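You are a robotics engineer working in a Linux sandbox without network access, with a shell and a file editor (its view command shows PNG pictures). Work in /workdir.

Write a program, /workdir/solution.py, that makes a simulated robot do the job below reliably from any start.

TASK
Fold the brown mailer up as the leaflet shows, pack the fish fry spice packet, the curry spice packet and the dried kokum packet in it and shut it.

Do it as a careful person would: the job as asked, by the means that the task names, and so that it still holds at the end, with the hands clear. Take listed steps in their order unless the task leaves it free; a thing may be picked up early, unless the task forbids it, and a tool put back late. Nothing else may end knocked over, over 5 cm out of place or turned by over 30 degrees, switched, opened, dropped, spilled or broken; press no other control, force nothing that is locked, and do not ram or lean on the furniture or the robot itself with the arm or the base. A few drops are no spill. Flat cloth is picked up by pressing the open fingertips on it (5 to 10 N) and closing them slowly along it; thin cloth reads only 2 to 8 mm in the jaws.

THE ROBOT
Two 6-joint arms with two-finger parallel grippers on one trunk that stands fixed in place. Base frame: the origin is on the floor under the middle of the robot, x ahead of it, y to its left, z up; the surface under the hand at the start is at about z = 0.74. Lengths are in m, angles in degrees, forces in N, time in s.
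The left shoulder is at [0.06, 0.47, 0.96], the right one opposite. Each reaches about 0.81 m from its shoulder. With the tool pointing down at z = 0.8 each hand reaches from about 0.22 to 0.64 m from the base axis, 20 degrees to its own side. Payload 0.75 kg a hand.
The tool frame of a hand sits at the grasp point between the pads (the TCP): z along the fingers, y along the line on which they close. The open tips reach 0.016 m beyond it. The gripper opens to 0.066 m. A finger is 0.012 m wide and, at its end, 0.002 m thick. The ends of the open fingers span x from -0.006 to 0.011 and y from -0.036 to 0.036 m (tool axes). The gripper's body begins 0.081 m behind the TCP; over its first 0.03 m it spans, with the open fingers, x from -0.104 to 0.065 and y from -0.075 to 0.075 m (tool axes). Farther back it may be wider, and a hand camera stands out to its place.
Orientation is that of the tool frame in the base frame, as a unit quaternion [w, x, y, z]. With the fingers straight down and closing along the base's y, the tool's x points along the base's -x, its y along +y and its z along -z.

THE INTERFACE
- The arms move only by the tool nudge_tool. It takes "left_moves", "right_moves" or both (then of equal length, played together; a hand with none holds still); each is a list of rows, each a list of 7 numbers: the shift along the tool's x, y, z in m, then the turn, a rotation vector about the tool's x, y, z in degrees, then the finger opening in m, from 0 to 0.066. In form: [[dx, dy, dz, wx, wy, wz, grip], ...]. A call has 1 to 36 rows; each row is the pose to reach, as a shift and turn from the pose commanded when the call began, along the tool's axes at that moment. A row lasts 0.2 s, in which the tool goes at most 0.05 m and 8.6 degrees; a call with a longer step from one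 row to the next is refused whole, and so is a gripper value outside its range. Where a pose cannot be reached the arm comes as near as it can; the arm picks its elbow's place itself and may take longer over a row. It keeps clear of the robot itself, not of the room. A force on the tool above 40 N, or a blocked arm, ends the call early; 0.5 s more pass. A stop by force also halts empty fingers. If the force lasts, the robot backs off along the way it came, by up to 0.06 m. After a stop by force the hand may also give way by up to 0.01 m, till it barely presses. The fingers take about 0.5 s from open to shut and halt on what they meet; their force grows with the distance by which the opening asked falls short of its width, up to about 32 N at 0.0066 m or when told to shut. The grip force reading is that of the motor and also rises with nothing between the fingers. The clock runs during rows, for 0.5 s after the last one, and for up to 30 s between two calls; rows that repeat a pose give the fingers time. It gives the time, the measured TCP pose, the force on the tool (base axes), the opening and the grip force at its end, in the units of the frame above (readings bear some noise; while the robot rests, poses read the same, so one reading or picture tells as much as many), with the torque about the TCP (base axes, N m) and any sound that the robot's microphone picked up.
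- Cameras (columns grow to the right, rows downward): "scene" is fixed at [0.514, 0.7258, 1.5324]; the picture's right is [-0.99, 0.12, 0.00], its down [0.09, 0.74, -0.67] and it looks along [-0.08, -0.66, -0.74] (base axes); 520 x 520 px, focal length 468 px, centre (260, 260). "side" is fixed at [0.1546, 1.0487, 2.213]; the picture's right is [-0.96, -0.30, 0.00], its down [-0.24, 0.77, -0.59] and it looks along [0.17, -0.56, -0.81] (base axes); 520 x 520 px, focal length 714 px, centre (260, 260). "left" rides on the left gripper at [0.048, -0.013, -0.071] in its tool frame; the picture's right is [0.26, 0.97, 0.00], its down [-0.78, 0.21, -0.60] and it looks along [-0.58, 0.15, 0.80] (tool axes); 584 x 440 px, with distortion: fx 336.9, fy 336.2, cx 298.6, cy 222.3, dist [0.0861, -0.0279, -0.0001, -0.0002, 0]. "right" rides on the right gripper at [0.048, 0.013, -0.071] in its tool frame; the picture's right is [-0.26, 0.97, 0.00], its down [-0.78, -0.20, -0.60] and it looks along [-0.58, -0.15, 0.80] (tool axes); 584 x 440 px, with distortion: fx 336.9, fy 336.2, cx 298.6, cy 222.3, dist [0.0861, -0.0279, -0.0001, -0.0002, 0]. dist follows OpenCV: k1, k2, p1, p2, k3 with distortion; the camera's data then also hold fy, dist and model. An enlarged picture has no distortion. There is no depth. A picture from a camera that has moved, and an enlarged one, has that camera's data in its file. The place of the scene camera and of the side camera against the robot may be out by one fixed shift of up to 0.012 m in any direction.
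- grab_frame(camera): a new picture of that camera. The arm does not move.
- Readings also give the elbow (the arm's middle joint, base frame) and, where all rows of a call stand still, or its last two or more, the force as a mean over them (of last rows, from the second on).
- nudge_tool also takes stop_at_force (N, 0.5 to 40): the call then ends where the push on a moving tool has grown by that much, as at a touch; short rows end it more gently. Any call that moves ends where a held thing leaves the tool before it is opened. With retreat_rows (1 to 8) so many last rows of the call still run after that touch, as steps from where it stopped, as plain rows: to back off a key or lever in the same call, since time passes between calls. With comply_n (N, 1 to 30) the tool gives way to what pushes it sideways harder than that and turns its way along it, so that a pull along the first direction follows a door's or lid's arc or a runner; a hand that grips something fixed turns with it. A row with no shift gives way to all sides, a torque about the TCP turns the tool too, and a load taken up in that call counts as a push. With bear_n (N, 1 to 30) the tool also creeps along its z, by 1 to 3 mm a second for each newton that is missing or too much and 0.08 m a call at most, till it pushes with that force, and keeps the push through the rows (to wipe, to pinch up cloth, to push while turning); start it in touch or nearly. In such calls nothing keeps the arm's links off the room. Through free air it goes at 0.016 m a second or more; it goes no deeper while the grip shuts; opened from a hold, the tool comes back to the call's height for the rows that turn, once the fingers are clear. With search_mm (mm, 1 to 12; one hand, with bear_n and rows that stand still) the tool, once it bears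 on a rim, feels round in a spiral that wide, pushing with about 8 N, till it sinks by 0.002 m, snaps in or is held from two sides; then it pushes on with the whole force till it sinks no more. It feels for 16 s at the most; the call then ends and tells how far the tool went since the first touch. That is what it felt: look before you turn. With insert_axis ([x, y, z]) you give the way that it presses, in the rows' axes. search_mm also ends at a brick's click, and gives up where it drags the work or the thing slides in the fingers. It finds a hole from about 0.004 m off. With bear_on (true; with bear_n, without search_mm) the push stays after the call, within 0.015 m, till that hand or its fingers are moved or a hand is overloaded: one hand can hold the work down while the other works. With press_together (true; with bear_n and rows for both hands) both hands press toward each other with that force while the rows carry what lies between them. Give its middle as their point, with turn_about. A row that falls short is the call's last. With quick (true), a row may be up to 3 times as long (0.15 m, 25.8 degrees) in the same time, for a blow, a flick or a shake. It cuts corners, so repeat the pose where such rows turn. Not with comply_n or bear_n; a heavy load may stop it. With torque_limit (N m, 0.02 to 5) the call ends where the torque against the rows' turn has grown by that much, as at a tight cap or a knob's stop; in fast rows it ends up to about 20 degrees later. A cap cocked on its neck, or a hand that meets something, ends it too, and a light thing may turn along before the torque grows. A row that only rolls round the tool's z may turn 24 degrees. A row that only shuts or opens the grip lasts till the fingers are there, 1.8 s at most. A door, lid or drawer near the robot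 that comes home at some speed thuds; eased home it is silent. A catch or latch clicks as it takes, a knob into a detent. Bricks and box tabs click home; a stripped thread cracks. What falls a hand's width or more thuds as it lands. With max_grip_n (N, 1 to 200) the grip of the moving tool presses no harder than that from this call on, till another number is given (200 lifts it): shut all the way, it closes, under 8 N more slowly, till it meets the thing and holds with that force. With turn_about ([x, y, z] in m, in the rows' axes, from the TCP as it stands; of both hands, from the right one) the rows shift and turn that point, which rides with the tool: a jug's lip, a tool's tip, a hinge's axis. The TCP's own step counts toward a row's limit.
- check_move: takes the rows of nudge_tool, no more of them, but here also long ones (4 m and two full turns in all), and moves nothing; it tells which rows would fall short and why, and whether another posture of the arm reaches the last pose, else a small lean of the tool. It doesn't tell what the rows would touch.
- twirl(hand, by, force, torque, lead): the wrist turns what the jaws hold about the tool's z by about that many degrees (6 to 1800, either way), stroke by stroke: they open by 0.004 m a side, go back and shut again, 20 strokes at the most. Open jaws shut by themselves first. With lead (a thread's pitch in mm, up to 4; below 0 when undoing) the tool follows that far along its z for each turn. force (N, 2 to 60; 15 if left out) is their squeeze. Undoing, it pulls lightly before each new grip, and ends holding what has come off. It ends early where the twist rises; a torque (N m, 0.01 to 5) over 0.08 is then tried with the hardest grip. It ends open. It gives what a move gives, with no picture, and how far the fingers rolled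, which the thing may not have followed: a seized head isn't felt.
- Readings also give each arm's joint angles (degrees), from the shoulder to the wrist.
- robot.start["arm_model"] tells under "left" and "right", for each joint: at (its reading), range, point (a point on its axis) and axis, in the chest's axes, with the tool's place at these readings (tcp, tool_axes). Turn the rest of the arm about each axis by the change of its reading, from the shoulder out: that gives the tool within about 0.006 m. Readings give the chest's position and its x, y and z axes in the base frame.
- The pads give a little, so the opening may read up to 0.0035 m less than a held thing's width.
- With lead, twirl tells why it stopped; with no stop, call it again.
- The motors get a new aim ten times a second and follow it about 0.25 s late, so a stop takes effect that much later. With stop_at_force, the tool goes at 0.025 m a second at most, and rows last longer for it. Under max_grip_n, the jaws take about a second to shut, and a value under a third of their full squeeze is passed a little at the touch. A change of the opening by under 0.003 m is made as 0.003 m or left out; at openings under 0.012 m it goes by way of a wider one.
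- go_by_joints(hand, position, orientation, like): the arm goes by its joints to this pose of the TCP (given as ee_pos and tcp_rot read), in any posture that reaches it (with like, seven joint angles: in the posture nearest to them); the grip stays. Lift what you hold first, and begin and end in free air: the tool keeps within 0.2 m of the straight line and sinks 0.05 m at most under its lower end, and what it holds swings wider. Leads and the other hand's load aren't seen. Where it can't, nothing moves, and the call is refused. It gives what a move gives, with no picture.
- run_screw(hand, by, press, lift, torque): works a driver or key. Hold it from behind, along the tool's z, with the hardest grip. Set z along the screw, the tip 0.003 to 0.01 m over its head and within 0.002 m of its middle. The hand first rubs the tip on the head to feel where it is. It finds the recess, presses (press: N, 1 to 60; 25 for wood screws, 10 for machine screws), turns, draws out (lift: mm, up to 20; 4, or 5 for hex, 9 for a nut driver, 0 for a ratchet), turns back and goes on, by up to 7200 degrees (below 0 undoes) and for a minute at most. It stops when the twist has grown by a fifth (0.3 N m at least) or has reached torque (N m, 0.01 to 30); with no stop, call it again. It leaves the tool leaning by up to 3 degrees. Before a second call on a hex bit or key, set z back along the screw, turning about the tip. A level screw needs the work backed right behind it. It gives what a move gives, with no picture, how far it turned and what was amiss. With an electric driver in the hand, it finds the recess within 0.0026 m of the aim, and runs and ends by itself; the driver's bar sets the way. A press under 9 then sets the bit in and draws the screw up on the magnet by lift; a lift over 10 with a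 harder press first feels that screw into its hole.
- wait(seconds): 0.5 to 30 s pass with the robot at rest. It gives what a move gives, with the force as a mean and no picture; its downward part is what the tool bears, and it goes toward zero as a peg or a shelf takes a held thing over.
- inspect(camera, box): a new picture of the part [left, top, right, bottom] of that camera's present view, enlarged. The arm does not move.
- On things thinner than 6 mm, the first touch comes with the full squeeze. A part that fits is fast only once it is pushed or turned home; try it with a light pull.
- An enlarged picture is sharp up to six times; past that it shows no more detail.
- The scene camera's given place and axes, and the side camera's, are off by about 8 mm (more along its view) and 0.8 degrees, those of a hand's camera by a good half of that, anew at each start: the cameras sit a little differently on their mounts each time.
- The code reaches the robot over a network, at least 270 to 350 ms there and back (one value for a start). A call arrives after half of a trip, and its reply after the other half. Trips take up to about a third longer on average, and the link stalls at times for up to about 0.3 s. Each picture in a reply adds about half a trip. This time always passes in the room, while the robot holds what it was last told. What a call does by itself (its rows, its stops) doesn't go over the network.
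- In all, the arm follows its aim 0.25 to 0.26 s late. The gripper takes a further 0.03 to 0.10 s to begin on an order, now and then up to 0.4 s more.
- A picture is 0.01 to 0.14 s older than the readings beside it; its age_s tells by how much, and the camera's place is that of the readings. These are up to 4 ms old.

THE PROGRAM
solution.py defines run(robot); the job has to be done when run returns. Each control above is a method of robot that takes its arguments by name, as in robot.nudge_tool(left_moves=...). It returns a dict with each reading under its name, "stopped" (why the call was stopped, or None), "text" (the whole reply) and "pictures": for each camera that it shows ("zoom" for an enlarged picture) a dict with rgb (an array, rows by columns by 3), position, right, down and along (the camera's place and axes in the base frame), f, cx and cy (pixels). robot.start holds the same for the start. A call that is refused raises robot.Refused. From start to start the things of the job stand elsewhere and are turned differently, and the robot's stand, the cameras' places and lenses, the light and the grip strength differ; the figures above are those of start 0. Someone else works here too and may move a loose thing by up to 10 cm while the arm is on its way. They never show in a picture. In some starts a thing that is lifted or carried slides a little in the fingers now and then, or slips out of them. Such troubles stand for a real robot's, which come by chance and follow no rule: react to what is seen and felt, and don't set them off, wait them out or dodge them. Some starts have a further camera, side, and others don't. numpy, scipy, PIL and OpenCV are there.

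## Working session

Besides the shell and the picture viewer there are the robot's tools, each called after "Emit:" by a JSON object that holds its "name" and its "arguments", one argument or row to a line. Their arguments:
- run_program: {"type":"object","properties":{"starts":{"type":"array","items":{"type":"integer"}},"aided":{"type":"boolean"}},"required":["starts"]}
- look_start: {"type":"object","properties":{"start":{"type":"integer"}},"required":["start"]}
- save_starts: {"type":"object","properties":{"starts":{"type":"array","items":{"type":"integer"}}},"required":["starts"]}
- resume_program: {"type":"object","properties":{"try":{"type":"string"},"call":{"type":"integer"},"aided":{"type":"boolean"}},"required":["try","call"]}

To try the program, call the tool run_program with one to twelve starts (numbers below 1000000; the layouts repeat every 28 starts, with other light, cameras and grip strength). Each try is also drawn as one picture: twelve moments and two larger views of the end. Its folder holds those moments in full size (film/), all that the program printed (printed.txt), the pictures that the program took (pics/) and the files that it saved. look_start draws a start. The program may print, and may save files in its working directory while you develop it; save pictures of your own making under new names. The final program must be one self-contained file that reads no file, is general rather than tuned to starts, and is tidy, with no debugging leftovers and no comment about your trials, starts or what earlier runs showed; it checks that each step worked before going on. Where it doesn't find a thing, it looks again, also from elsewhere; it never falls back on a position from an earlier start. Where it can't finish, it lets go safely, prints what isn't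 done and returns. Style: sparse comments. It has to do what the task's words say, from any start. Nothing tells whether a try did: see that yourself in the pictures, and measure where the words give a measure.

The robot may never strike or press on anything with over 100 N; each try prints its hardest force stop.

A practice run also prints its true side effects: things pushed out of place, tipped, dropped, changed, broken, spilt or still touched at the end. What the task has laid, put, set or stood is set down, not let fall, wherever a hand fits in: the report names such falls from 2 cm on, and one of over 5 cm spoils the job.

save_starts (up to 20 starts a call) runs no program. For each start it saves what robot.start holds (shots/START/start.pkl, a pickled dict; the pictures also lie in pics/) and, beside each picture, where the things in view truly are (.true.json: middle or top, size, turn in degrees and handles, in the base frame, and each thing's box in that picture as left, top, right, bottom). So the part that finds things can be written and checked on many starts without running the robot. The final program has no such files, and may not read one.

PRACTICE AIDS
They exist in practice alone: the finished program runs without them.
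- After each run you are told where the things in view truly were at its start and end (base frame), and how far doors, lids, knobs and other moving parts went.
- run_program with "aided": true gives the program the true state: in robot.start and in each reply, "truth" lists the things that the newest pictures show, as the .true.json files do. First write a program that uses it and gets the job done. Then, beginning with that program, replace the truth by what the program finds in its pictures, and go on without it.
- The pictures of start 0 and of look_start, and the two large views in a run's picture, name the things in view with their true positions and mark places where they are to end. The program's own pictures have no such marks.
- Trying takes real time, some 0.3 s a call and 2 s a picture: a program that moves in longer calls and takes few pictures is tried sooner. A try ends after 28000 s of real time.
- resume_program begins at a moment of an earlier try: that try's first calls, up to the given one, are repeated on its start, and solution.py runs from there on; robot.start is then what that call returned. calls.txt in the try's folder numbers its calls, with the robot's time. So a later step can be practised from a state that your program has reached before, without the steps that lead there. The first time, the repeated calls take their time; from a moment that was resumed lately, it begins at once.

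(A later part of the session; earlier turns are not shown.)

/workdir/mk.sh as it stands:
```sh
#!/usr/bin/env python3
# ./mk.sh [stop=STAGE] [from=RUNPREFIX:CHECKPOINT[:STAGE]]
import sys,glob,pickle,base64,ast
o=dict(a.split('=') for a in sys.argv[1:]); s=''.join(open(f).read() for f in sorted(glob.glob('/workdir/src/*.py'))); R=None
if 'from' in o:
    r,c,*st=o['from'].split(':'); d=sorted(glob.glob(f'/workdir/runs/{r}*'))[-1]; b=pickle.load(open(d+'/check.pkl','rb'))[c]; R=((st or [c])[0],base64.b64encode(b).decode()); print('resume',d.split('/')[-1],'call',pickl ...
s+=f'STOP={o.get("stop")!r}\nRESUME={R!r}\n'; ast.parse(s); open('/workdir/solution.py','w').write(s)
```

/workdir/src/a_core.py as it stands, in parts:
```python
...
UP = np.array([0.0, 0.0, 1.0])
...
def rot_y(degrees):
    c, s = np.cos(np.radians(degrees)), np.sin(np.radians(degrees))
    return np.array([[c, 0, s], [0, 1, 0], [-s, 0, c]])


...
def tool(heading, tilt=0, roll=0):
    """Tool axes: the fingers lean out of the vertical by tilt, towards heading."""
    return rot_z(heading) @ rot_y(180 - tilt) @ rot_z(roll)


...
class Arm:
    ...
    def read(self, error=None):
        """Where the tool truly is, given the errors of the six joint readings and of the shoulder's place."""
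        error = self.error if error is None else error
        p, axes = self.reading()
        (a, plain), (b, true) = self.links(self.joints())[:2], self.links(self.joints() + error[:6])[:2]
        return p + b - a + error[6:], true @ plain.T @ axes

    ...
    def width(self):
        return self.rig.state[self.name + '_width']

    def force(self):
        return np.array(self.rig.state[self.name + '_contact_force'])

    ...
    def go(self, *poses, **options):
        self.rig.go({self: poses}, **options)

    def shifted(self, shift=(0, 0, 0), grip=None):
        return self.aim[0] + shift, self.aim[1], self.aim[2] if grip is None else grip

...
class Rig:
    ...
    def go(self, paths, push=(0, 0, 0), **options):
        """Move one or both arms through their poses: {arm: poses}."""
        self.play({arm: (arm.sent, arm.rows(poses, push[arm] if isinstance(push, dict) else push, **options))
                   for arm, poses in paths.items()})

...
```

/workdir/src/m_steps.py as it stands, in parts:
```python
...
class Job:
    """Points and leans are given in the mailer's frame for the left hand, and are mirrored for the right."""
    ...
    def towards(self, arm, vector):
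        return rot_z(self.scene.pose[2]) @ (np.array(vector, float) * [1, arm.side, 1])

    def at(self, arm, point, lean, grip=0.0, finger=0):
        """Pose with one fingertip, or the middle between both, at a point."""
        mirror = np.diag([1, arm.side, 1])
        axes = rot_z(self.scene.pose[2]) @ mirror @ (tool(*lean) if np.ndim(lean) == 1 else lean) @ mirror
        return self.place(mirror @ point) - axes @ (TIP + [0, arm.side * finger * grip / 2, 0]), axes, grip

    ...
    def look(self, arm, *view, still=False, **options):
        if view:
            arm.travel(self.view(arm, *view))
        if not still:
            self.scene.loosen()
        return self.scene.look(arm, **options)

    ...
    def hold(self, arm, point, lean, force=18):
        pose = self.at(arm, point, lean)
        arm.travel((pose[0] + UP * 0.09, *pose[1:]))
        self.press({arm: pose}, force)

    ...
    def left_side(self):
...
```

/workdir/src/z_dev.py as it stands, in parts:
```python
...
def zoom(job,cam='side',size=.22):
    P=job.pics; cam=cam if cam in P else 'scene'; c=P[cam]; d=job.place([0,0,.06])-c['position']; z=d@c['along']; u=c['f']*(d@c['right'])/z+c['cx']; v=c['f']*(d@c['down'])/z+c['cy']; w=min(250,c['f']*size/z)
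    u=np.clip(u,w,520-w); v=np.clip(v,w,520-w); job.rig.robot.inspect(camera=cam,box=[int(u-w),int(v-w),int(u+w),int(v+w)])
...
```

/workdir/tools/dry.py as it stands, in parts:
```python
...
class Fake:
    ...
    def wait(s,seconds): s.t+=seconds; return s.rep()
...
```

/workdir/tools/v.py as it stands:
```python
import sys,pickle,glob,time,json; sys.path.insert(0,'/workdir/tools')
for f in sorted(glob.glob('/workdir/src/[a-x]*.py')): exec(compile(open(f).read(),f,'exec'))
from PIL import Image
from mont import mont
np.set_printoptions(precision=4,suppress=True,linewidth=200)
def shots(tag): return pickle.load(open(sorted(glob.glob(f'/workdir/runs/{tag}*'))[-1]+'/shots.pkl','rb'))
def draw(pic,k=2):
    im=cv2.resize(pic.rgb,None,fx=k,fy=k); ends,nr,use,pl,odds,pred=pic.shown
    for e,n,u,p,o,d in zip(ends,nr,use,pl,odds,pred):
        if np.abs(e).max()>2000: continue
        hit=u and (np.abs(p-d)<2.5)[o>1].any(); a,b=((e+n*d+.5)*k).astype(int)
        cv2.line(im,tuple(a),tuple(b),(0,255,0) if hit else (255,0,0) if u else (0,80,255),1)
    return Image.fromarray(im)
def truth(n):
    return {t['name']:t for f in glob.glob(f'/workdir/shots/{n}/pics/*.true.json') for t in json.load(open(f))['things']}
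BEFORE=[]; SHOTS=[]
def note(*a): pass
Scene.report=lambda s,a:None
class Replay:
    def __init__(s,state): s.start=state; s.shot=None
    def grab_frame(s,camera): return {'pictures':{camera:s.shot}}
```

View /workdir/runs/042_start23/film.png

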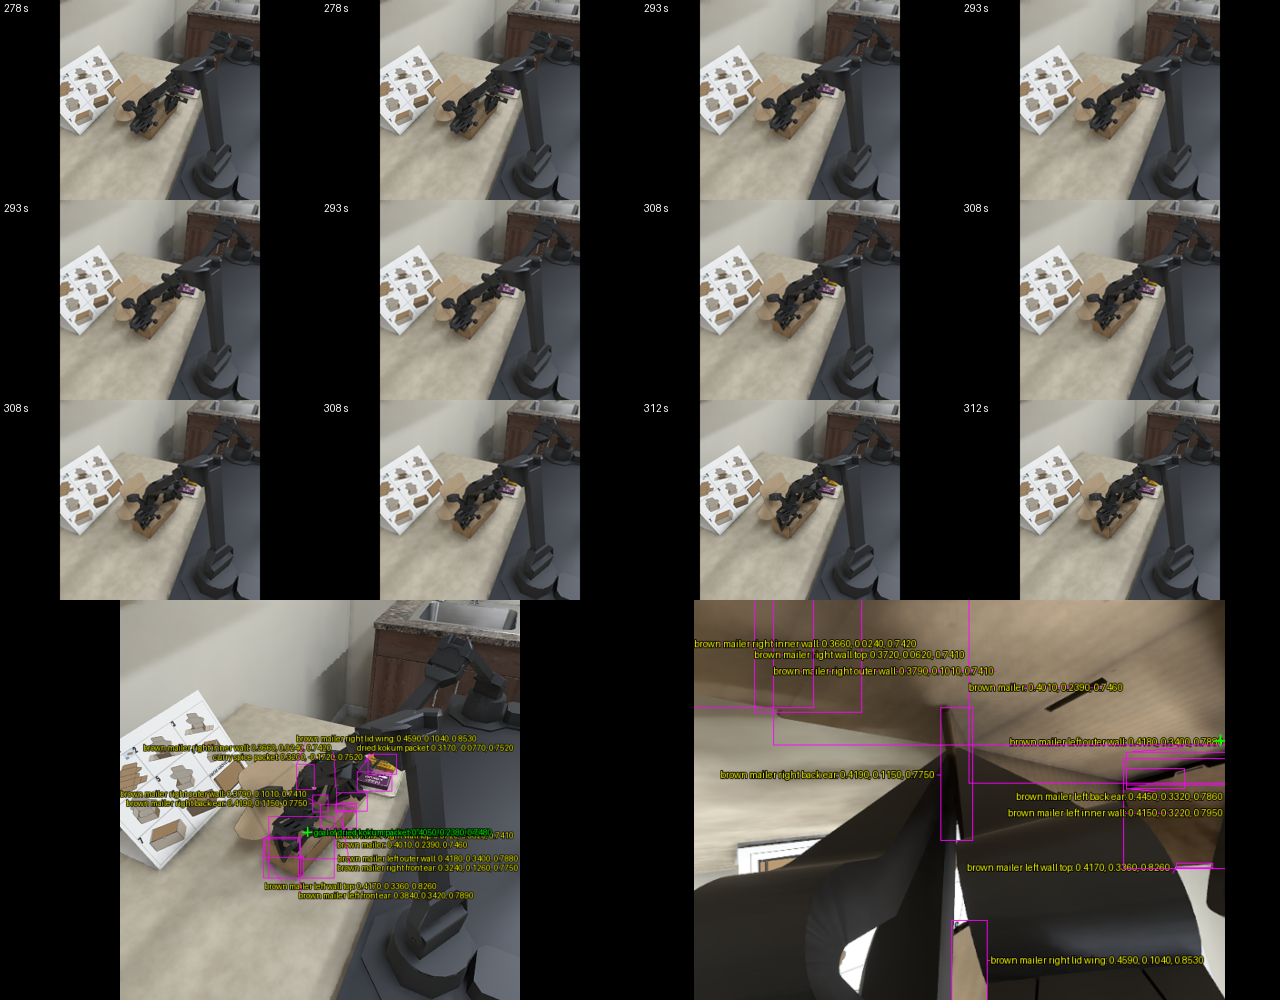

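```bash
cd /workdir; ls runs | tr '\n' ' '; ls runs/040*; for r in 037 038 039 040; do ./nt $r | sed 's/lwing.*//' | cut -c1-150 | tail -n 14; done; cat tools/c.py; ls old
```

```text
003_start10 004_start11 005_start11 006_start11 007_start11 007_start3 008_start11 009_start11 010_start11 011_start11 012_start11 013_start11 014_start11 015_start11 016_start11 017_start12 017_start3 018_start12 018_start3 019_start12 019_start3 020_start12 020_start3 021_start3 022_start12 022_start23 023_start23 023_start4 024_start23 025_start23 026_start23 027_start23 028_start23 029_start23 030_start23 031_start23 032_start23 033_start23 034_start23 035_start23 036_start23 037_start23 038_start23 039_start23 040_start23 041_start23 042_start23 before.pkl
calls.txt
check.pkl
film
film.png
log.pkl
log.txt
notes.txt
pics
printed.txt
shots.pkl
solution.py
== 037_start23
156 278s >> exp
158 tilted | 398 239 -1 -10/0 back=79 front=90 lbe=89 lfe=90 lin=73 lout=89 ltop=30 
159 n 10 [1. 1. -1.] F [-2. 3. 14.] w 3.2 | 398 239 -1 -10/0 back=79 front=90 lbe=90 lfe=90 lin=88 lout=90 ltop=62 
160 n 16 [2. 1. 1.] F [-2. 6. 24.] w 5.1 | 398 238 -1 -10/0 back=79 front=90 lbe=90 lfe=90 lin=88 lout=90 ltop=66 
161 n 19 [2. . 3.] F [-5. 5. 30.] w 6.0 | 398 238 -1 -10/0 back=80 front=90 lbe=90 lfe=90 lin=88 lout=90 ltop=68 
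FAILED Trouble('a move was cut short') [('exp', 980), ('go', 182), ('go', 242), ('play', 238)]
== 038_start23
59 102s >> set_back
63 look l 100 3 1 .5 back=37(37) 
66 pinched 1.9 | 393 246 -1 -7/0 back=37 
67 over | 389 249 -1 -5/0 back=136 lbe=-2 lid=-47 
69 alone | 397 244 5 -2/3 lbe=-7 lid=-50 lout=3 
70 n 8 [-2.9 7.7 24.9] [9. 13. 8.] | 398 246 20 -2/12 lbe=-35 lout=12 
71 n 14 [.6 8.3 23.] [7. 13. 2.] | 402 240 32 0/19 lbe=-35 lout=19 
72 n 18 [.9 8.9 25.5] [6. 14. -.] | 402 241 34 0/19 lbe=-35 lfe=18 lout=20 
73 farthest | 393 218 38 3/21 lbe=-23 lid=-50 lout=20 
78 look l -5/-10/-12 -80 68 -39.5 back=88(78)? lid=-38(-38)? lfe=-0(7) lbe=-28(-18)? lout=0(7) 
79 144s >> lift_front
== 039_start23
59 102s >> set_back
63 look l 97 3 1 .4 back=37(37) 
66 pinched 1.9 | 393 247 -1 -7/0 back=37 
67 over | 391 248 -1 -6/0 back=106 lid=-12 
69 alone | 379 246 5 -5/2 back=51 lid=-6 
72 150 | 378 247 -1 -4/0 back=136 lid=-53 
73 n 10 [.5 1. 36.9] [4. -2. 13.] | 378 247 -1 -4/0 back=151 lbe=-34 lid=-74 
FAILED Trouble('a move was cut short') [('set_back', 879), ('go', 182), ('go', 242), ('play', 238)]
== 040_start23
156 278s >> exp
158 up | 398 239 0 -10/0 back=80 front=90 lbe=89 lfe=90 lin=119 lout=90 ltop=40 
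159 shut | 398 239 0 -10/0 back=81 front=90 lbe=90 lfe=90 lin=124 lout=90 ltop=50 
160 t 4 [-3. 3. -1.] F [-6. 4. 6.] w 8.6 | 398 239 -1 -10/0 back=81 front=90 lbe=90 lfe=90 lin=120 lout=90 ltop=60 
161 t 10 [-3. 3. -1.] F [-6. 4. 5.] w 9.6 | 398 239 -1 -10/0 back=81 front=90 lbe=90 lfe=90 lin=119 lout=90 ltop=61 
162 t 16 [-2. 2. -1.] F [-6. 3. 7.] w 11.8 | 398 239 -1 -10/0 back=81 front=90 lbe=90 lfe=90 lin=119 lout=90 ltop=61 
163 t 22 [-2. 2. -1.] F [-7. 5. 6.] w 14.1 | 398 239 -1 -10/0 back=81 front=90 lbe=90 lfe=90 lin=119 lout=90 ltop=61 
165 40 | 398 239 -1 -10/0 back=81 front=90 lbe=89 lfe=90 lin=104 lout=88 ltop=46 
165 293s >> end
# clearances of designed poses, in the mailer's frame
exec(open('/workdir/tools/v.py').read())
import model as Mo, b as Bb
from scipy.spatial import cKDTree
def job(pose):
    j=Job(Replay(pickle.load(open('/workdir/shots/0/start.pkl','rb')))); j.scene.x[30:33]=pose; return j
def local(j,pose): R=rot_z(-j.scene.pose[2]); return R@(pose[0]-j.place([0,0,0])),R@pose[1],pose[2]
def cl(j,arm,pose,A,skip=.012,lim=12,other=None):
    p,R,w=local(j,pose); d=Mo.clear(p,R,w,A,arm.name,skip); q=arm.solve(*pose[:2]); X=pose[0]+Mo.cloud(w,arm.name)[0]@pose[1].T
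    d['plat']=np.maximum(X[:,0]-.175,X[:,2]-.83).min()
    if other: o=j.left if arm is j.right else j.right; d['hand']=cKDTree(other[0]+Mo.cloud(other[2],o.name)[0]@other[1].T).query(X)[0].min()-.005
    return ' '.join('%s=%.0f'%(n,v*1e3) for n,v in d.items() if v*1e3<lim)+' | '+('NO IK' if q is None else ' '.join('%.0f'%x for x in q[2:]))
base0.py
base1.py
e1.py
e2.py
e3.py
kin0.py
mot.py
```

```bash
cd /workdir; cp src/x_exp.py old/x_exp_042.py; cat > src/x_exp.py <<'EOF'
def exp(self):
    a, r = self.left, self.right
    def deep(z, g, y=0.1): return self.at(a, (-0.018, y, z), rot_y(-6) @ tool(-90, 0, -90), g)
    def m(t, a=a): self.mark('%s %s F %s w %.1f' % (t, ((a.read()[0] - a.aim[0]) * 1e3).round(), a.force().round(), a.width() * 1e3))
    self.hold(r, (0.0, 0.03, 0.003), (-70, 45, 0))
    self.left_side()
    a.go(a.shifted(grip=0.016), dwell=0.4); m('open')
    a.go(deep(0.05, 0.016))
    a.go(deep(0.05, 0), dwell=1); m('shut')
    for n in (6, 12, 18, 24):
        a.go(deep(0.048, 0), push=-UP * n, step=0.002, dwell=0.4); m(n)
    a.go(deep(0.040, 0), push=-UP * 24, step=0.002, dwell=0.4); m('drag')
    a.go(deep(0.040, 0)); a.go(a.shifted(grip=0.04), dwell=0.6); self.mark('40')
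    a.go(a.shifted(UP * 0.08)); self.look(a, (0, 0.08, 0.03), 60, 30, 0.2)
Job.STAGES += (exp,)
EOF
./mk.sh from=026:lift_wing:exp
```

```text
Traceback (most recent call last):
  File "/workdir/./mk.sh", line 6, in <module>
    r,c,*st=o['from'].split(':'); d=sorted(glob.glob(f'/workdir/runs/{r}*'))[-1]; b=pickle.load(open(d+'/check.pkl','rb'))[c]; R=((st or [c])[0],base64.b64encode(b).decode()); print('resume',d.split('/')[-1],'call',pickle.loads(b)['n'])
                                                                                    ~~~~~~~~~~~~~~~~~~~~~~~~~~~~~~~~~~~~~~^^^
KeyError: 'lift_wing'
```

```bash
cd /workdir; for r in 023_start23 024 025 026; do echo $r; grep '>>' runs/$r*/notes.txt | tr '\n' ';'; echo; done
```

```text
023_start23
0 0s >> find;12 18s >> square_up;19 32s >> lift_wing;35 55s >> raise_back;45 75s >> move_out;52 89s >> set_back;68 122s >> raise_front;91 171s >> hold_front;97 182s >> left_ears;110 208s >> left_side;136 246s >> end;
024
68 122s >> exp;141 225s >> end;
025
68 122s >> exp;179 261s >> end;
026
45 75s >> move_out;59 102s >> set_back;75 134s >> raise_front;
```

```bash
cd /workdir; ./mk.sh from=023_start23:lift_wing:exp
```

```text
resume 023_start23 call 19
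```

Emit:
{"name": "resume_program", "arguments": {
  "try": "023_start23",
  "call": 19,
  "aided": true
}}

```text
start 23: the program ran to its end; ended at 34 s after 1 calls; force stops 0; side effects: none; picture: runs/043_start23/film.png
truly, at the start (base frame, m): brown mailer middle [0.397, 0.313, 0.741], turned -111.0 degrees; fish fry spice packet middle [0.327, -0.259, 0.752], turned 6.0 degrees; brown mailer inside top [0.4, 0.312, 0.743], turned -111.0 degrees; curry spice packet middle [0.322, -0.164, 0.752], turned -1.0 degrees; dried kokum packet middle [0.317, -0.069, 0.752], turned 5.0 degrees; narrow parcel tray middle [0.322, -0.164, 0.745], turned 3.0 degrees; brown mailer right front ear middle [0.272, 0.23, 0.741], turned to -0.0 degrees (shut 90.0, open 0.0); brown mailer right outer wall middle [0.347, 0.183, 0.741], turned to -0.0 degrees (shut 90.0, open 0.0); brown mailer right inner wall middle [0.319, 0.109, 0.741], turned to 0.0 degrees (shut 90.0, open 0.0); brown mailer front wall middle [0.315, 0.345, 0.741], turned to -0.0 degrees (shut 90.0, open 0.0); brown mailer right wall top middle [0.332, 0.145, 0.741], turned to 0.0 degrees (shut 90.0, open 0.0); brown mailer right back ear middle [0.434, 0.168, 0.741], turned to 0.0 degrees (shut 90.0, open 0.0); brown mailer back wall middle [0.479, 0.282, 0.741], turned to -0.0 degrees (shut 90.0, open 0.0); brown mailer left front ear middle [0.359, 0.459, 0.741], turned to -0.0 degrees (shut 90.0, open 0.0); brown mailer right lid wing middle [0.516, 0.141, 0.741], turned to 0.0 degrees (shut 90.0, open 0.0); brown mailer left outer wall middle [0.446, 0.444, 0.741], turned to -0.0 degrees (shut 90.0, open 0.0)
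truly, at the end (base frame, m): brown mailer middle [0.33, 0.252, 0.741], turned -89.0 degrees; fish fry spice packet middle [0.327, -0.259, 0.752], turned 6.0 degrees; brown mailer inside top [0.334, 0.252, 0.743], turned -89.0 degrees; curry spice packet middle [0.322, -0.164, 0.752], turned -1.0 degrees; dried kokum packet middle [0.317, -0.069, 0.752], turned 5.0 degrees; brown mailer front wall middle [0.242, 0.25, 0.742], turned to 0.1 degrees (shut 90.0, open 0.0); brown mailer right outer wall middle [0.332, 0.112, 0.742], turned to 0.0 degrees (shut 90.0, open 0.0); brown mailer back wall middle [0.418, 0.253, 0.741], turned to 0.0 degrees (shut 90.0, open 0.0); brown mailer right front ear middle [0.245, 0.128, 0.742], turned to 0.0 degrees (shut 90.0, open 0.0); brown mailer right back ear middle [0.418, 0.13, 0.742], turned to 0.0 degrees (shut 90.0, open 0.0); brown mailer right wall top middle [0.333, 0.072, 0.742], turned to -0.0 degrees (shut 90.0, open 0.0); brown mailer left outer wall middle [0.328, 0.392, 0.742], turned to 0.0 degrees (shut 90.0, open 0.0); brown mailer left wall top middle [0.327, 0.432, 0.742], turned to 0.0 degrees (shut 90.0, open 0.0); brown mailer left front ear middle [0.241, 0.373, 0.742], turned to 0.0 degrees (shut 90.0, open 0.0); brown mailer right inner wall middle [0.333, 0.033, 0.742], turned to -0.0 degrees (shut 90.0, open 0.0); brown mailer left inner wall middle [0.326, 0.47, 0.742], turned to 0.0 degrees (shut 90.0, open 0.0)
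truly, parts that move: brown mailer right front ear turns from 90 (shut) to 0 (open) degrees: -0 at the start, -0 to -0 on the way, 0 at the end; brown mailer right outer wall turns from 90 (shut) to 0 (open) degrees: -0 at the start, -0 to -0 on the way, 0 at the end; brown mailer right inner wall turns from 90 (shut) to 0 (open) degrees: 0 at the start, 0 to 0.1 on the way, -0 at the end; brown mailer front wall turns from 90 (shut) to 0 (open) degrees: -0 at the start, -0 to 0.1 on the way, 0.1 at the end; brown mailer right wall top turns from 90 (shut) to 0 (open) degrees: 0 at the start, -0.1 to 0 on the way, -0 at the end; brown mailer right back ear turns from 90 (shut) to 0 (open) degrees: 0 at the start, 0 to 0 on the way, 0 at the end; brown mailer back wall turns from 90 (shut) to 0 (open) degrees: -0 at the start, -0 to -0 on the way, 0 at the end; brown mailer left front ear turns from 90 (shut) to 0 (open) degrees: -0 at the start, -0 to -0 on the way, 0 at the end
FAILED Trouble('the right hand cannot reach [0.33 0.21 0.77]')
```

```bash
cd /workdir; ./nt | cut -c1-170; ./lg | grep -v '^##' | grep -i -E 'sound|click|heard|LEAN'
```

```text
== 043_start23
19 32s >> exp
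FAILED Trouble('the right hand cannot reach [.33 .21 .77]') [('exp', 983), ('hold', 719), ('press', 708), ('go', 242), ('rows', 177), ('command', 155), ('nearest', 145)]
LEAN right 3.0 -11.0 [.33 .22 .78]
```

```bash
cd /workdir; sed -i 's/self.hold(r, (0.0, 0.03, 0.003), (-70, 45, 0))/self.hold(r, (0.0, 0.045, 0.003), (-55, 45, 0))/' src/x_exp.py; ./mk.sh from=023_start23:lift_wing:exp
```

```text
resume 023_start23 call 19
```

Emit:
{"name": "resume_program", "arguments": {
  "try": "023_start23",
  "call": 19,
  "aided": true
}}

```text
start 23: the program ran to its end; ended at 95 s after 42 calls; force stops 0; side effects: spice mailer is still touched; picture: runs/044_start23/film.png
truly, at the start (base frame, m): brown mailer middle [0.397, 0.313, 0.741], turned -111.0 degrees; fish fry spice packet middle [0.327, -0.259, 0.752], turned 6.0 degrees; brown mailer inside top [0.4, 0.312, 0.743], turned -111.0 degrees; curry spice packet middle [0.322, -0.164, 0.752], turned -1.0 degrees; dried kokum packet middle [0.317, -0.069, 0.752], turned 5.0 degrees; narrow parcel tray middle [0.322, -0.164, 0.745], turned 3.0 degrees; brown mailer right front ear middle [0.272, 0.23, 0.741], turned to -0.0 degrees (shut 90.0, open 0.0); brown mailer right outer wall middle [0.347, 0.183, 0.741], turned to -0.0 degrees (shut 90.0, open 0.0); brown mailer right inner wall middle [0.319, 0.109, 0.741], turned to 0.0 degrees (shut 90.0, open 0.0); brown mailer front wall middle [0.315, 0.345, 0.741], turned to -0.0 degrees (shut 90.0, open 0.0); brown mailer right wall top middle [0.332, 0.145, 0.741], turned to 0.0 degrees (shut 90.0, open 0.0); brown mailer right back ear middle [0.434, 0.168, 0.741], turned to 0.0 degrees (shut 90.0, open 0.0); brown mailer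 back wall middle [0.479, 0.282, 0.741], turned to -0.0 degrees (shut 90.0, open 0.0); brown mailer left front ear middle [0.359, 0.459, 0.741], turned to -0.0 degrees (shut 90.0, open 0.0); brown mailer right lid wing middle [0.516, 0.141, 0.741], turned to 0.0 degrees (shut 90.0, open 0.0); brown mailer left outer wall middle [0.446, 0.444, 0.741], turned to -0.0 degrees (shut 90.0, open 0.0)
truly, at the end (base frame, m): brown mailer middle [0.33, 0.251, 0.741], turned -89.0 degrees; fish fry spice packet middle [0.327, -0.259, 0.752], turned 6.0 degrees; brown mailer inside top [0.334, 0.251, 0.743], turned -89.0 degrees; curry spice packet middle [0.322, -0.164, 0.752], turned -1.0 degrees; dried kokum packet middle [0.317, -0.069, 0.752], turned 5.0 degrees; brown mailer right outer wall middle [0.332, 0.111, 0.742], turned to 0.0 degrees (shut 90.0, open 0.0); brown mailer front wall middle [0.242, 0.25, 0.742], turned to 0.1 degrees (shut 90.0, open 0.0); brown mailer left inner wall middle [0.328, 0.371, 0.818], turned to 93.9 degrees (shut 90.0, open 0.0); brown mailer right front ear middle [0.245, 0.127, 0.742], turned to 0.1 degrees (shut 90.0, open 0.0); brown mailer back wall middle [0.418, 0.252, 0.742], turned to 0.0 degrees (shut 90.0, open 0.0); brown mailer right back ear middle [0.418, 0.13, 0.742], turned to 0.1 degrees (shut 90.0, open 0.0); brown mailer right wall top middle [0.333, 0.071, 0.742], turned to -0.0 degrees (shut 90.0, open 0.0); brown mailer left wall top middle [0.328, 0.402, 0.801], turned to 12.2 degrees (shut 90.0, open 0.0); brown mailer left outer wall middle [0.328, 0.378, 0.77], turned to 51.0 degrees (shut 90.0, open 0.0); brown mailer right inner wall middle [0.333, 0.032, 0.742], turned to -0.0 degrees (shut 90.0, open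 0.0); brown mailer left front ear middle [0.242, 0.373, 0.742], turned to 0.2 degrees (shut 90.0, open 0.0)
truly, parts that move: brown mailer right front ear turns from 90 (shut) to 0 (open) degrees: -0 at the start, -0 to 0.1 on the way, 0.1 at the end; brown mailer right outer wall turns from 90 (shut) to 0 (open) degrees: -0 at the start, -0 to 0.1 on the way, 0 at the end; brown mailer right inner wall turns from 90 (shut) to 0 (open) degrees: 0 at the start, 0 to 0 on the way, -0 at the end; brown mailer front wall turns from 90 (shut) to 0 (open) degrees: -0 at the start, -0 to 0.1 on the way, 0.1 at the end; brown mailer right wall top turns from 90 (shut) to 0 (open) degrees: 0 at the start, 0 to 0 on the way, -0 at the end; brown mailer right back ear turns from 90 (shut) to 0 (open) degrees: 0 at the start, 0 to 0.1 on the way, 0.1 at the end; brown mailer back wall turns from 90 (shut) to 0 (open) degrees: -0 at the start, -0 to -0 on the way, 0 at the end; brown mailer left front ear turns from 90 (shut) to 0 (open) degrees: -0 at the start, -0 to 0.2 on the way, 0.2 at the end
```

```bash
cd /workdir; ./nt | cut -c1-170; ./lg | grep -v '^##' | grep -i -E 'sound|click|heard|LEAN'
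```

```text
== 044_start23
19 32s >> exp
24 look l 140 3 -1 .2
29 pried -7.0/-.0 .7/.0 48.9/70.0 | 330 251 -1 1/0 lin=60 ltop=11
32 look l 101/102 2 1 .1 ltop=-5(0)? lin=32(27)?
35 roll | 330 251 -1 1/0 lin=27
36 roll | 330 251 -1 1/0 lin=36 ltop=5
37 roll | 330 251 -1 1/0 lin=46 ltop=8
38 roll | 330 251 -1 1/0 lin=52 lout=23 ltop=11
39 roll | 330 251 -1 1/0 lin=52 lout=48 ltop=11
40 roll | 330 251 -1 1/0 lin=57 lout=68 ltop=12
41 roll | 330 251 -1 1/0 lin=71 lout=83 ltop=14
42 roll | 330 251 -1 1/0 lin=87 lout=91 ltop=14
43 roll | 330 251 -1 1/0 lin=110 lout=88 ltop=13
44 roll | 330 251 -1 1/0 lin=130 lout=81 ltop=11
45 roll | 330 251 -1 1/0 lin=150 lout=80 ltop=9
47 clicked | 330 251 -1 1/0 lin=154 lout=90 ltop=26
49 open [-. 2. .] F [-. . 2.] w 16.3 | 330 251 -1 1/0 lin=154 lout=82 ltop=18
51 shut [-1. 1. -.] F [-. -1. -7.] w 4.8 | 330 251 0 1/0 lin=154 lout=89 ltop=26
52 6 [-1. 1. 1.] F [-2. . 18.] w 4.8 | 330 251 -1 1/0 lin=154 lout=90 ltop=26
53 12 [-. 1. 1.] F [-. -1. 23.] w 4.8 | 330 251 -1 1/0 lin=154 lout=90 ltop=26
54 18 [-. 1. 1.] F [. -1. 22.] w 4.8 | 330 251 -1 1/0 lin=154 lout=90 ltop=26
55 24 [-1. 1. 1.] F [4. -2. 25.] w 4.8 | 330 251 -1 1/0 lin=154 lout=89 ltop=26
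56 drag [-. . 5.] F [-3. . 37.] w 5.1 | 330 251 -1 1/0 lin=154 lout=91 ltop=26
58 40 | 330 251 -1 1/0 lin=133 lout=74 ltop=15
61 look l 25 1 0 .3 lout=-0(51) ltop=-5(12)? lin=32(94)?
61 94s >> end
LEAN right 2.0 30.0 [.33 .21 .75]
LEAN right 2.5 30.0 [.33 .21 .75]
LEAN right 3.5 32.0 [.33 .21 .75]
LEAN right 4.5 34.0 [.33 .21 .75]
```

```bash
cd /workdir; sed -n '/^def exp/,/^Job.STAGES/p' runs/037*/solution.py; for r in 034 035 036; do sed -n '/^def exp/,/^Job.STAGES/p' runs/$r*/solution.py; ./nt $r | sed 's/lwing.*//' | cut -c1-150 | tail -n 14; done
```

```text
def exp(self):
    a = self.left
    def deep(z, g, y=0.1): return self.at(a, (-0.018, y, z), rot_y(-6) @ tool(-90, 0, -90), g)
    def far(y, z, tilt, g): return self.at(a, (-0.018, y, z), rot_y(-6) @ tool(-90, tilt, -90), g, -1)
    def clamp(y, z, tilt): return far(y, z, tilt, (0.1045 - y) / np.cos(np.radians(tilt)))
    a.go(a.shifted(grip=0.016), dwell=0.4)
    a.go(clamp(0.085, 0.05, 0), clamp(0.085, 0.066, 20), clamp(0.086, 0.074, 45), clamp(0.087, 0.079, 62), step=0.01)
    self.mark('tilted')
    for n, z in ((10, 0.07), (16, 0.066), (19, 0.063), (22, 0.062)):
        a.go(clamp(0.086, z, 62), push=self.towards(a, (0, -0.25, -1)) * n, step=0.002, dwell=0.4)
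        self.mark('n %d %s F %s w %.1f' % (n, ((a.read()[0] - a.aim[0]) * 1e3).round(), a.force().round(), (a.width() - a.aim[2]) * 1e3))
    self.rig.robot.wait(seconds=6)
    self.mark('waited')
    a.go(clamp(0.087, 0.079, 62), step=0.003); self.mark('released')
    a.go(clamp(0.086, 0.074, 45), clamp(0.085, 0.066, 20), clamp(0.085, 0.05, 0), deep(0.04, 0.022, 0.096), step=0.01); self.mark('back')
    a.go(deep(0.04, 0.016, 0.097)); self.mark('16')
    a.go(deep(0.04, 0.012, 0.099)); self.mark('12')
    self.rig.play({a: (a.sent, a.rows([deep(0.04, 0)], dwell=1))}, max_grip_n=6); self.mark('shut')
    a.go(deep(0.028, 0), push=-UP * 12, step=0.002); self.mark('drag')
    a.go(a.shifted(grip=0.04), dwell=0.6); self.mark('40')
Job.STAGES += (exp,)
def exp(self):
    a = self.left
    def pose(z, g): return self.at(a, (-0.018, 0.1, z), rot_y(-6) @ tool(-90, 0, -90), g)
    for n in (3, 6, 10):
        a.go(a.shifted(grip=0.016), dwell=0.4)
        a.go(pose(0.045, 0.016))
        self.rig.play({a: (a.sent, a.rows([pose(0.045, 0)], dwell=1))}, max_grip_n=n)
        self.mark('shut %d %.1f' % (n, self.rig.state['left_grasp_force']))
        for z in (0.04, 0.033, 0.025):
            a.go(pose(z, 0), push=-UP * min(16, 2 * n), step=0.002)
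            self.mark('z %.1f F %.0f' % ((a.tip()[2] - TABLE) * 1e3, a.force()[2]))
    a.go(a.shifted(grip=0.04), dwell=0.6); self.mark('40')
    a.go(a.shifted(grip=0.06), dwell=0.6); self.mark('60')
Job.STAGES += (exp,)
160 z 38.8 F 6 | 398 239 -1 -10/0 back=81 front=90 lbe=90 lfe=90 lin=123 lout=90 ltop=56 
161 z 34.0 F 14 | 398 239 -1 -10/0 back=81 front=90 lbe=90 lfe=90 lin=119 lout=90 ltop=60 
162 z 27.2 F 12 | 398 239 -1 -10/0 back=81 front=90 lbe=90 lfe=90 lin=119 lout=90 ltop=61 
165 shut 6 5.2 | 398 239 0 -10/0 back=81 front=90 lbe=90 lfe=90 lin=122 lout=90 ltop=52 
166 z 36.9 F 6 | 398 239 -1 -10/0 back=81 front=90 lbe=90 lfe=90 lin=121 lout=90 ltop=59 
167 z 31.5 F 15 | 398 239 -1 -10/0 back=81 front=90 lbe=90 lfe=90 lin=119 lout=90 ltop=61 
168 z 24.0 F 14 | 398 239 -1 -10/0 back=81 front=90 lbe=90 lfe=90 lin=119 lout=90 ltop=61 
171 shut 10 8.9 | 398 239 0 -10/0 back=80 front=90 lbe=90 lfe=90 lin=122 lout=90 ltop=56 
172 z 43.3 F 24 | 398 239 -1 -10/0 back=80 front=90 lbe=90 lfe=90 lin=120 lout=90 ltop=60 
173 z 30.7 F 14 | 398 239 -1 -10/0 back=80 front=90 lbe=90 lfe=90 lin=118 lout=90 ltop=61 
174 z 23.3 F 15 | 398 239 -1 -10/0 back=80 front=90 lbe=90 lfe=90 lin=118 lout=90 ltop=61 
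175 40 | 398 239 -1 -10/0 back=80 front=90 lbe=89 lfe=90 lin=111 lout=89 ltop=48 
176 60 | 398 239 -1 -10/0 back=80 front=90 lbe=89 lfe=90 lin=105 lout=89 ltop=46 
176 312s >> end
def exp(self):
    a = self.left
    def pose(z, g): return self.at(a, (-0.018, 0.1, z), rot_y(-6) @ tool(-90, 0, -90), g)
    close(self, a, (0, 0.097, 0.003))
    a.go(a.shifted(grip=0.016), dwell=0.4)
    a.go(pose(0.055, 0.016))
    close(self, a, (0, 0.097, 0.003))
    self.rig.play({a: (a.sent, a.rows([pose(0.055, 0)], dwell=1))}, max_grip_n=6)
    a.go(pose(0.045, 0), push=-UP * 12, step=0.002); self.mark('drag')
    close(self, a, (0, 0.097, 0.003))
    close(self, self.right, (0, 0.097, 0.003))
    close(self, self.right, (0, 0.097, 0.04), 0.06)
    a.go(a.shifted(grip=0.06), dwell=0.6)
    close(self, self.right, (0, 0.097, 0.003))
Job.STAGES += (exp,)
== 035_start23
156 278s >> exp
164 drag | 398 239 -1 -10/0 back=81 front=90 lbe=90 lfe=90 lin=121 lout=90 ltop=58 
173 291s >> end
def exp(self):
    a = self.left
    def deep(z, g, y=0.1): return self.at(a, (-0.018, y, z), rot_y(-6) @ tool(-90, 0, -90), g)
    def far(y, z, tilt, g): return self.at(a, (-0.018, y, z), rot_y(-6) @ tool(-90, tilt, -90), g, -1)
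    def clamp(y, z, tilt): return far(y, z, tilt, (0.1065 - y) / np.cos(np.radians(tilt)))
    a.go(a.shifted(grip=0.016), dwell=0.4)
    a.go(clamp(0.085, 0.05, 0), clamp(0.085, 0.066, 20), clamp(0.087, 0.074, 45), clamp(0.088, 0.079, 62), step=0.01)
    self.mark('tilted'); zoom(self)
    for n in (5, 10, 14, 18):
        a.go(clamp(0.087, max(0.0705, 0.079 - n * 0.0008), 62), push=self.towards(a, (0, -0.25, -1)) * n, step=0.002, dwell=0.4)
        self.mark('n %d %s F %s' % (n, ((a.read()[0] - a.aim[0]) * 1e3).round(), a.force().round()))
    zoom(self)
    self.rig.robot.wait(seconds=4)
    a.go(clamp(0.088, 0.079, 62), step=0.003); self.mark('released')
    a.go(clamp(0.087, 0.074, 45), clamp(0.085, 0.066, 20), clamp(0.085, 0.05, 0), deep(0.04, 0.022, 0.096), step=0.01); self.mark('back')
    self.rig.play({a: (a.sent, a.rows([deep(0.04, 0)], dwell=1))}, max_grip_n=6); self.mark('shut')
    a.go(deep(0.028, 0), push=-UP * 12, step=0.002); self.mark('drag')
    a.go(a.shifted(grip=0.04), dwell=0.6); self.mark('40')
Job.STAGES += (exp,)
== 036_start23
156 278s >> exp
158 tilted | 398 239 -1 -10/0 back=80 front=90 lbe=89 lfe=90 lin=74 lout=87 ltop=30 
160 n 5 [1. 1. -2.] F [. 1. 4.] | 398 239 -1 -10/0 back=80 front=90 lbe=89 lfe=90 lin=86 lout=89 ltop=37 
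161 n 10 [1. . -3.] F [-2. 3. 12.] | 398 239 -1 -10/0 back=80 front=90 lbe=89 lfe=90 lin=89 lout=88 ltop=59 
162 n 14 [1. . -4.] F [2. 2. 14.] | 398 239 -1 -10/0 back=80 front=90 lbe=89 lfe=90 lin=86 lout=88 ltop=64 
163 n 18 [. -. -5.] F [6. 1. 16.] | 398 239 -1 -10/0 back=80 front=90 lbe=89 lfe=90 lin=80 lout=88 ltop=72 
166 released | 398 239 -1 -10/0 back=80 front=90 lbe=89 lfe=90 lin=73 lout=88 ltop=43 
167 back | 398 239 -1 -10/0 back=80 front=90 lbe=89 lfe=90 lin=103 lout=89 ltop=58 
168 shut | 398 239 0 -10/0 back=79 front=90 lbe=90 lfe=90 lin=118 lout=90 ltop=62 
169 drag | 398 239 -1 -10/0 back=80 front=90 lbe=90 lfe=90 lin=116 lout=90 ltop=64 
170 40 | 398 239 -1 -10/0 back=80 front=90 lbe=89 lfe=90 lin=102 lout=89 ltop=57 
170 306s >> end
```

```bash
cd /workdir; cat > src/x_exp.py <<'EOF'
def pre(self):
    self.hold(self.right, (0.0, 0.045, 0.003), (-55, 45, 0))
    self.left_side()
    self.left.go(self.left.shifted(), dwell=3)
def exp(self):
    a, r = self.left, self.right
    def deep(z, g, y=0.1): return self.at(a, (-0.018, y, z), rot_y(-6) @ tool(-90, 0, -90), g)
    def m(t, a=a): self.mark('%s %s F %s w %.1f' % (t, ((a.read()[0] - a.aim[0]) * 1e3).round(), a.force().round(), (a.width() - a.aim[2]) * 1e3))
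    def far(y, z, tilt, g): return self.at(a, (-0.018, y, z), rot_y(-6) @ tool(-90, tilt, -90), g, -1)
    def clamp(y, z, tilt): return far(y, z, tilt, (0.1055 - y) / np.cos(np.radians(tilt)))
    a.go(a.shifted(grip=0.016), dwell=0.4)
    a.go(clamp(0.085, 0.05, 0), clamp(0.085, 0.066, 20), clamp(0.086, 0.074, 45), clamp(0.087, 0.081, 62), step=0.01); m('tilted')
    for n, z in ((5, 0.075), (10, 0.072), (13, 0.07), (16, 0.068), (18, 0.066), (20, 0.064), (22, 0.063)):
        a.go(clamp(0.085, z, 62), push=self.towards(a, (0, -0.1, -1)) * n, step=0.002, dwell=0.4); m(n)
    zoom(self)
    self.rig.robot.wait(seconds=4)
    a.go(clamp(0.087, 0.081, 62), step=0.003); self.mark('released')
    a.go(clamp(0.086, 0.074, 45), clamp(0.085, 0.066, 20), clamp(0.085, 0.05, 0), deep(0.04, 0.022, 0.096), step=0.01); self.mark('back')
    a.go(deep(0.04, 0.012, 0.099)); self.mark('12')
    a.go(a.shifted(grip=0.05), dwell=0.6); self.mark('50')
Job.STAGES += (pre, exp,)
EOF
./mk.sh from=023_start23:lift_wing:pre
```

```text
resume 023_start23 call 19
```

Emit:
{"name": "resume_program", "arguments": {
  "try": "023_start23",
  "call": 19,
  "aided": true
}}

```text
start 23: the program ran to its end; ended at 109 s after 45 calls; force stops 0; side effects: spice mailer is still touched; spice mailer left roll is still touched; spice mailer left inner is still touched; picture: runs/045_start23/film.png
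truly, at the start (base frame, m): brown mailer middle [0.397, 0.313, 0.741], turned -111.0 degrees; fish fry spice packet middle [0.327, -0.259, 0.752], turned 6.0 degrees; brown mailer inside top [0.4, 0.312, 0.743], turned -111.0 degrees; curry spice packet middle [0.322, -0.164, 0.752], turned -1.0 degrees; dried kokum packet middle [0.317, -0.069, 0.752], turned 5.0 degrees; narrow parcel tray middle [0.322, -0.164, 0.745], turned 3.0 degrees; brown mailer right front ear middle [0.272, 0.23, 0.741], turned to -0.0 degrees (shut 90.0, open 0.0); brown mailer right outer wall middle [0.347, 0.183, 0.741], turned to -0.0 degrees (shut 90.0, open 0.0); brown mailer right inner wall middle [0.319, 0.109, 0.741], turned to 0.0 degrees (shut 90.0, open 0.0); brown mailer front wall middle [0.315, 0.345, 0.741], turned to -0.0 degrees (shut 90.0, open 0.0); brown mailer right wall top middle [0.332, 0.145, 0.741], turned to 0.0 degrees (shut 90.0, open 0.0); brown mailer right back ear middle [0.434, 0.168, 0.741], turned to 0.0 degrees (shut 90.0, open 0.0); brown mailer back wall middle [0.479, 0.282, 0.741], turned to -0.0 degrees (shut 90.0, open 0.0); brown mailer left front ear middle [0.359, 0.459, 0.741], turned to -0.0 degrees (shut 90.0, open 0.0); brown mailer right lid wing middle [0.516, 0.141, 0.741], turned to 0.0 degrees (shut 90.0, open 0.0); brown mailer left outer wall middle [0.446, 0.444, 0.741], turned to -0.0 degrees (shut 90.0, open 0.0)
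truly, at the end (base frame, m): brown mailer middle [0.33, 0.25, 0.741], turned -89.0 degrees; fish fry spice packet middle [0.327, -0.259, 0.752], turned 6.0 degrees; brown mailer inside top [0.334, 0.25, 0.743], turned -89.0 degrees; curry spice packet middle [0.322, -0.164, 0.752], turned -1.0 degrees; dried kokum packet middle [0.317, -0.069, 0.752], turned 5.0 degrees; brown mailer left inner wall middle [0.328, 0.349, 0.796], turned to 131.7 degrees (shut 90.0, open 0.0); brown mailer left outer wall middle [0.328, 0.365, 0.776], turned to 70.6 degrees (shut 90.0, open 0.0); brown mailer left wall top middle [0.328, 0.378, 0.814], turned to 14.9 degrees (shut 90.0, open 0.0); brown mailer right outer wall middle [0.332, 0.11, 0.742], turned to 0.0 degrees (shut 90.0, open 0.0); brown mailer left front ear middle [0.241, 0.371, 0.742], turned to 0.2 degrees (shut 90.0, open 0.0); brown mailer front wall middle [0.242, 0.248, 0.742], turned to 0.2 degrees (shut 90.0, open 0.0); brown mailer right front ear middle [0.246, 0.126, 0.742], turned to 0.0 degrees (shut 90.0, open 0.0); brown mailer back wall middle [0.418, 0.251, 0.742], turned to 0.0 degrees (shut 90.0, open 0.0); brown mailer right back ear middle [0.419, 0.129, 0.742], turned to 0.0 degrees (shut 90.0, open 0.0); brown mailer left back ear middle [0.414, 0.374, 0.742], turned to 0.2 degrees (shut 90.0, open 0.0); brown mailer right wall top middle [0.333, 0.07, 0.742], turned to -0.0 degrees (shut 90.0, open 0.0)
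truly, parts that move: brown mailer right front ear turns from 90 (shut) to 0 (open) degrees: -0 at the start, -0 to -0 on the way, 0 at the end; brown mailer right outer wall turns from 90 (shut) to 0 (open) degrees: -0 at the start, -0 to 0.1 on the way, 0 at the end; brown mailer right inner wall turns from 90 (shut) to 0 (open) degrees: 0 at the start, 0 to 0 on the way, -0 at the end; brown mailer front wall turns from 90 (shut) to 0 (open) degrees: -0 at the start, -0 to 0.2 on the way, 0.2 at the end; brown mailer right wall top turns from 90 (shut) to 0 (open) degrees: 0 at the start, 0 to 0 on the way, -0 at the end; brown mailer right back ear turns from 90 (shut) to 0 (open) degrees: 0 at the start, 0 to 0 on the way, 0 at the end; brown mailer back wall turns from 90 (shut) to 0 (open) degrees: -0 at the start, -0 to -0 on the way, 0 at the end; brown mailer left front ear turns from 90 (shut) to 0 (open) degrees: -0 at the start, -0 to 0.2 on the way, 0.2 at the end
```

```bash
cd /workdir; ./nt | cut -c1-170 | tail -n 18; ./lg | grep -v '^##' | grep -i -E 'sound|click|heard'
```

```text
43 roll | 330 250 -1 1/0 lin=110 lout=86 ltop=12
44 roll | 330 250 -1 1/0 lin=131 lout=81 ltop=10
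45 roll | 330 250 -1 1/0 lin=150 lout=80 ltop=9
47 clicked | 330 250 -1 1/0 lin=154 lout=90 ltop=26
49 79s >> exp
51 tilted [1. 3. -.] F [-2. 1. 1.] w -.0 | 330 250 -1 1/0 lin=93 lout=86 ltop=12
52 5 [1. 1. -3.] F [-2. 1. 2.] w -1.1 | 330 250 -1 1/0 lin=110 lout=86 ltop=14
53 10 [1. 2. -5.] F [-1. 1. 6.] w -.5 | 330 250 -1 1/0 lin=118 lout=83 ltop=16
54 13 [. 4. -8.] F [-1. 1. 4.] w -1.1 | 330 250 -1 1/0 lin=123 lout=78 ltop=16
55 16 [-. 4. -10.] F [. 1. 2.] w -1.1 | 330 250 -1 1/0 lin=127 lout=74 ltop=16
56 18 [-1. 4. -11.] F [-2. 1. 2.] w -1.1 | 330 250 -1 1/0 lin=128 lout=70 ltop=15
57 20 [-1. 4. -12.] F [-1. 1. 2.] w -1.1 | 330 250 -1 1/0 lin=130 lout=67 ltop=16
58 22 [-2. 4. -13.] F [-1. 1. 2.] w -1.1 | 330 250 -1 1/0 lin=130 lout=63 ltop=16
61 released | 330 250 -1 1/0 lin=94 lout=87 ltop=12
62 back | 330 250 -1 1/0 lin=142 lout=84 ltop=16
63 12 | 330 250 -1 1/0 lin=153 lout=88 ltop=19
64 50 | 330 250 -1 1/0 lin=132 lout=71 ltop=15
64 109s >> end
```

```bash
cd /workdir; cat > src/x_exp.py <<'EOF'
def exp(self):
    a, r = self.left, self.right
    def deep(z, g, y=0.1): return self.at(a, (-0.018, y, z), rot_y(-6) @ tool(-90, 0, -90), g)
    def m(t, a=a): self.mark('%s %s F %s w %.1f' % (t, ((a.read()[0] - a.aim[0]) * 1e3).round(), a.force().round(), (a.width() - a.aim[2]) * 1e3))
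    def clamp(tilt, dz, reach=0.013):
        y, z = 0.0956 - reach * np.sin(np.radians(tilt - 5)), 0.0781 - reach * np.cos(np.radians(tilt - 5))
        return self.at(a, (-0.018, y, z + dz), rot_y(-6) @ tool(-90, tilt, -90), (0.1042 - y) / np.cos(np.radians(tilt)), -1)
    a.go(a.shifted(grip=0.016), dwell=0.4)
    a.go(deep(0.05, 0.016, 0.098), clamp(20, 0.003, 0.022))
    for T in (42, 50, 34):
        a.go(clamp(T, 0.005), step=0.01); m('tilted %d' % T)
        for n, dz in ((6, 0), (12, -0.003), (17, -0.006), (21, -0.008)):
            a.go(clamp(T, dz), push=self.towards(a, (0, -0.1, -1)) * n, step=0.002, dwell=0.4); m(n)
        a.go(clamp(T, 0.005), step=0.003)
    a.go(a.shifted(grip=0.05), dwell=0.6); self.mark('50')
Job.STAGES += (exp,)
EOF
./mk.sh from=032:end:exp
```

```text
resume 032_start23 call 156
```

Emit:
{"name": "resume_program", "arguments": {
  "try": "032_start23",
  "call": 156,
  "aided": true
}}

```text
start 23: the program ran to its end; ended at 293 s after 8 calls; force stops 0; side effects: spice mailer front is still touched; spice mailer left side is still touched; spice mailer left inner is still touched; picture: runs/046_start23/film.png
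truly, at the start (base frame, m): brown mailer middle [0.397, 0.313, 0.741], turned -111.0 degrees; fish fry spice packet middle [0.327, -0.259, 0.752], turned 6.0 degrees; brown mailer inside top [0.4, 0.312, 0.743], turned -111.0 degrees; curry spice packet middle [0.322, -0.164, 0.752], turned -1.0 degrees; dried kokum packet middle [0.317, -0.069, 0.752], turned 5.0 degrees; narrow parcel tray middle [0.322, -0.164, 0.745], turned 3.0 degrees; brown mailer right front ear middle [0.272, 0.23, 0.741], turned to -0.0 degrees (shut 90.0, open 0.0); brown mailer right outer wall middle [0.347, 0.183, 0.741], turned to -0.0 degrees (shut 90.0, open 0.0); brown mailer right inner wall middle [0.319, 0.109, 0.741], turned to 0.0 degrees (shut 90.0, open 0.0); brown mailer front wall middle [0.315, 0.345, 0.741], turned to -0.0 degrees (shut 90.0, open 0.0); brown mailer right wall top middle [0.332, 0.145, 0.741], turned to 0.0 degrees (shut 90.0, open 0.0); brown mailer right back ear middle [0.434, 0.168, 0.741], turned to 0.0 degrees (shut 90.0, open 0.0); brown mailer back wall middle [0.479, 0.282, 0.741], turned to -0.0 degrees (shut 90.0, open 0.0); brown mailer left front ear middle [0.359, 0.459, 0.741], turned to -0.0 degrees (shut 90.0, open 0.0); brown mailer right lid wing middle [0.516, 0.141, 0.741], turned to 0.0 degrees (shut 90.0, open 0.0); brown mailer left outer wall middle [0.446, 0.444, 0.741], turned to -0.0 degrees (shut 90.0, open 0.0)
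truly, at the end (base frame, m): brown mailer middle [0.399, 0.238, 0.741], turned -100.0 degrees; fish fry spice packet middle [0.324, -0.267, 0.752], turned 5.0 degrees; brown mailer inside top [0.403, 0.237, 0.743], turned -100.0 degrees; curry spice packet middle [0.32, -0.172, 0.752], turned -2.0 degrees; dried kokum packet middle [0.317, -0.077, 0.752], turned 4.0 degrees; brown mailer left wall top middle [0.417, 0.339, 0.817], turned to 42.0 degrees (shut 90.0, open 0.0); brown mailer left outer wall middle [0.418, 0.34, 0.778], turned to 88.8 degrees (shut 90.0, open 0.0); brown mailer left inner wall middle [0.412, 0.312, 0.795], turned to 93.7 degrees (shut 90.0, open 0.0); brown mailer left front ear middle [0.389, 0.341, 0.777], turned to 90.4 degrees (shut 90.0, open 0.0); brown mailer front wall middle [0.348, 0.247, 0.778], turned to 90.0 degrees (shut 90.0, open 0.0); brown mailer left back ear middle [0.452, 0.33, 0.78], turned to 89.2 degrees (shut 90.0, open 0.0); brown mailer right front ear middle [0.325, 0.127, 0.777], turned to -3.4 degrees (shut 90.0, open 0.0); brown mailer left lid wing middle [0.518, 0.337, 0.848], turned to -2.7 degrees (shut 90.0, open 0.0); brown mailer right outer wall middle [0.374, 0.1, 0.742], turned to 0.3 degrees (shut 90.0, open 0.0); brown mailer back wall middle [0.456, 0.227, 0.778], turned to 79.5 degrees (shut 90.0, open 0.0); brown mailer right back ear middle [0.441, 0.107, 0.775], turned to -17.9 degrees (shut 90.0, open 0.0)
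truly, parts that move: brown mailer right front ear turns from 90 (shut) to 0 (open) degrees: -0 at the start, -3.4 to -0 on the way, -3.4 at the end; brown mailer right outer wall turns from 90 (shut) to 0 (open) degrees: -0 at the start, -0 to 0.3 on the way, 0.3 at the end; brown mailer right inner wall turns from 90 (shut) to 0 (open) degrees: 0 at the start, 0 to 0 on the way, 0 at the end; brown mailer front wall turns from 90 (shut) to 0 (open) degrees: -0 at the start, -0 to 90.7 on the way, 90 at the end; brown mailer right wall top turns from 90 (shut) to 0 (open) degrees: 0 at the start, 0 to 0 on the way, 0 at the end; brown mailer right back ear turns from 90 (shut) to 0 (open) degrees: 0 at the start, -17.9 to 0 on the way, -17.9 at the end; brown mailer back wall turns from 90 (shut) to 0 (open) degrees: -0 at the start, -0 to 80.9 on the way, 79.5 at the end; brown mailer left front ear turns from 90 (shut) to 0 (open) degrees: -0 at the start, -0 to 90.9 on the way, 90.4 at the end
FAILED Trouble('a move was cut short')
```

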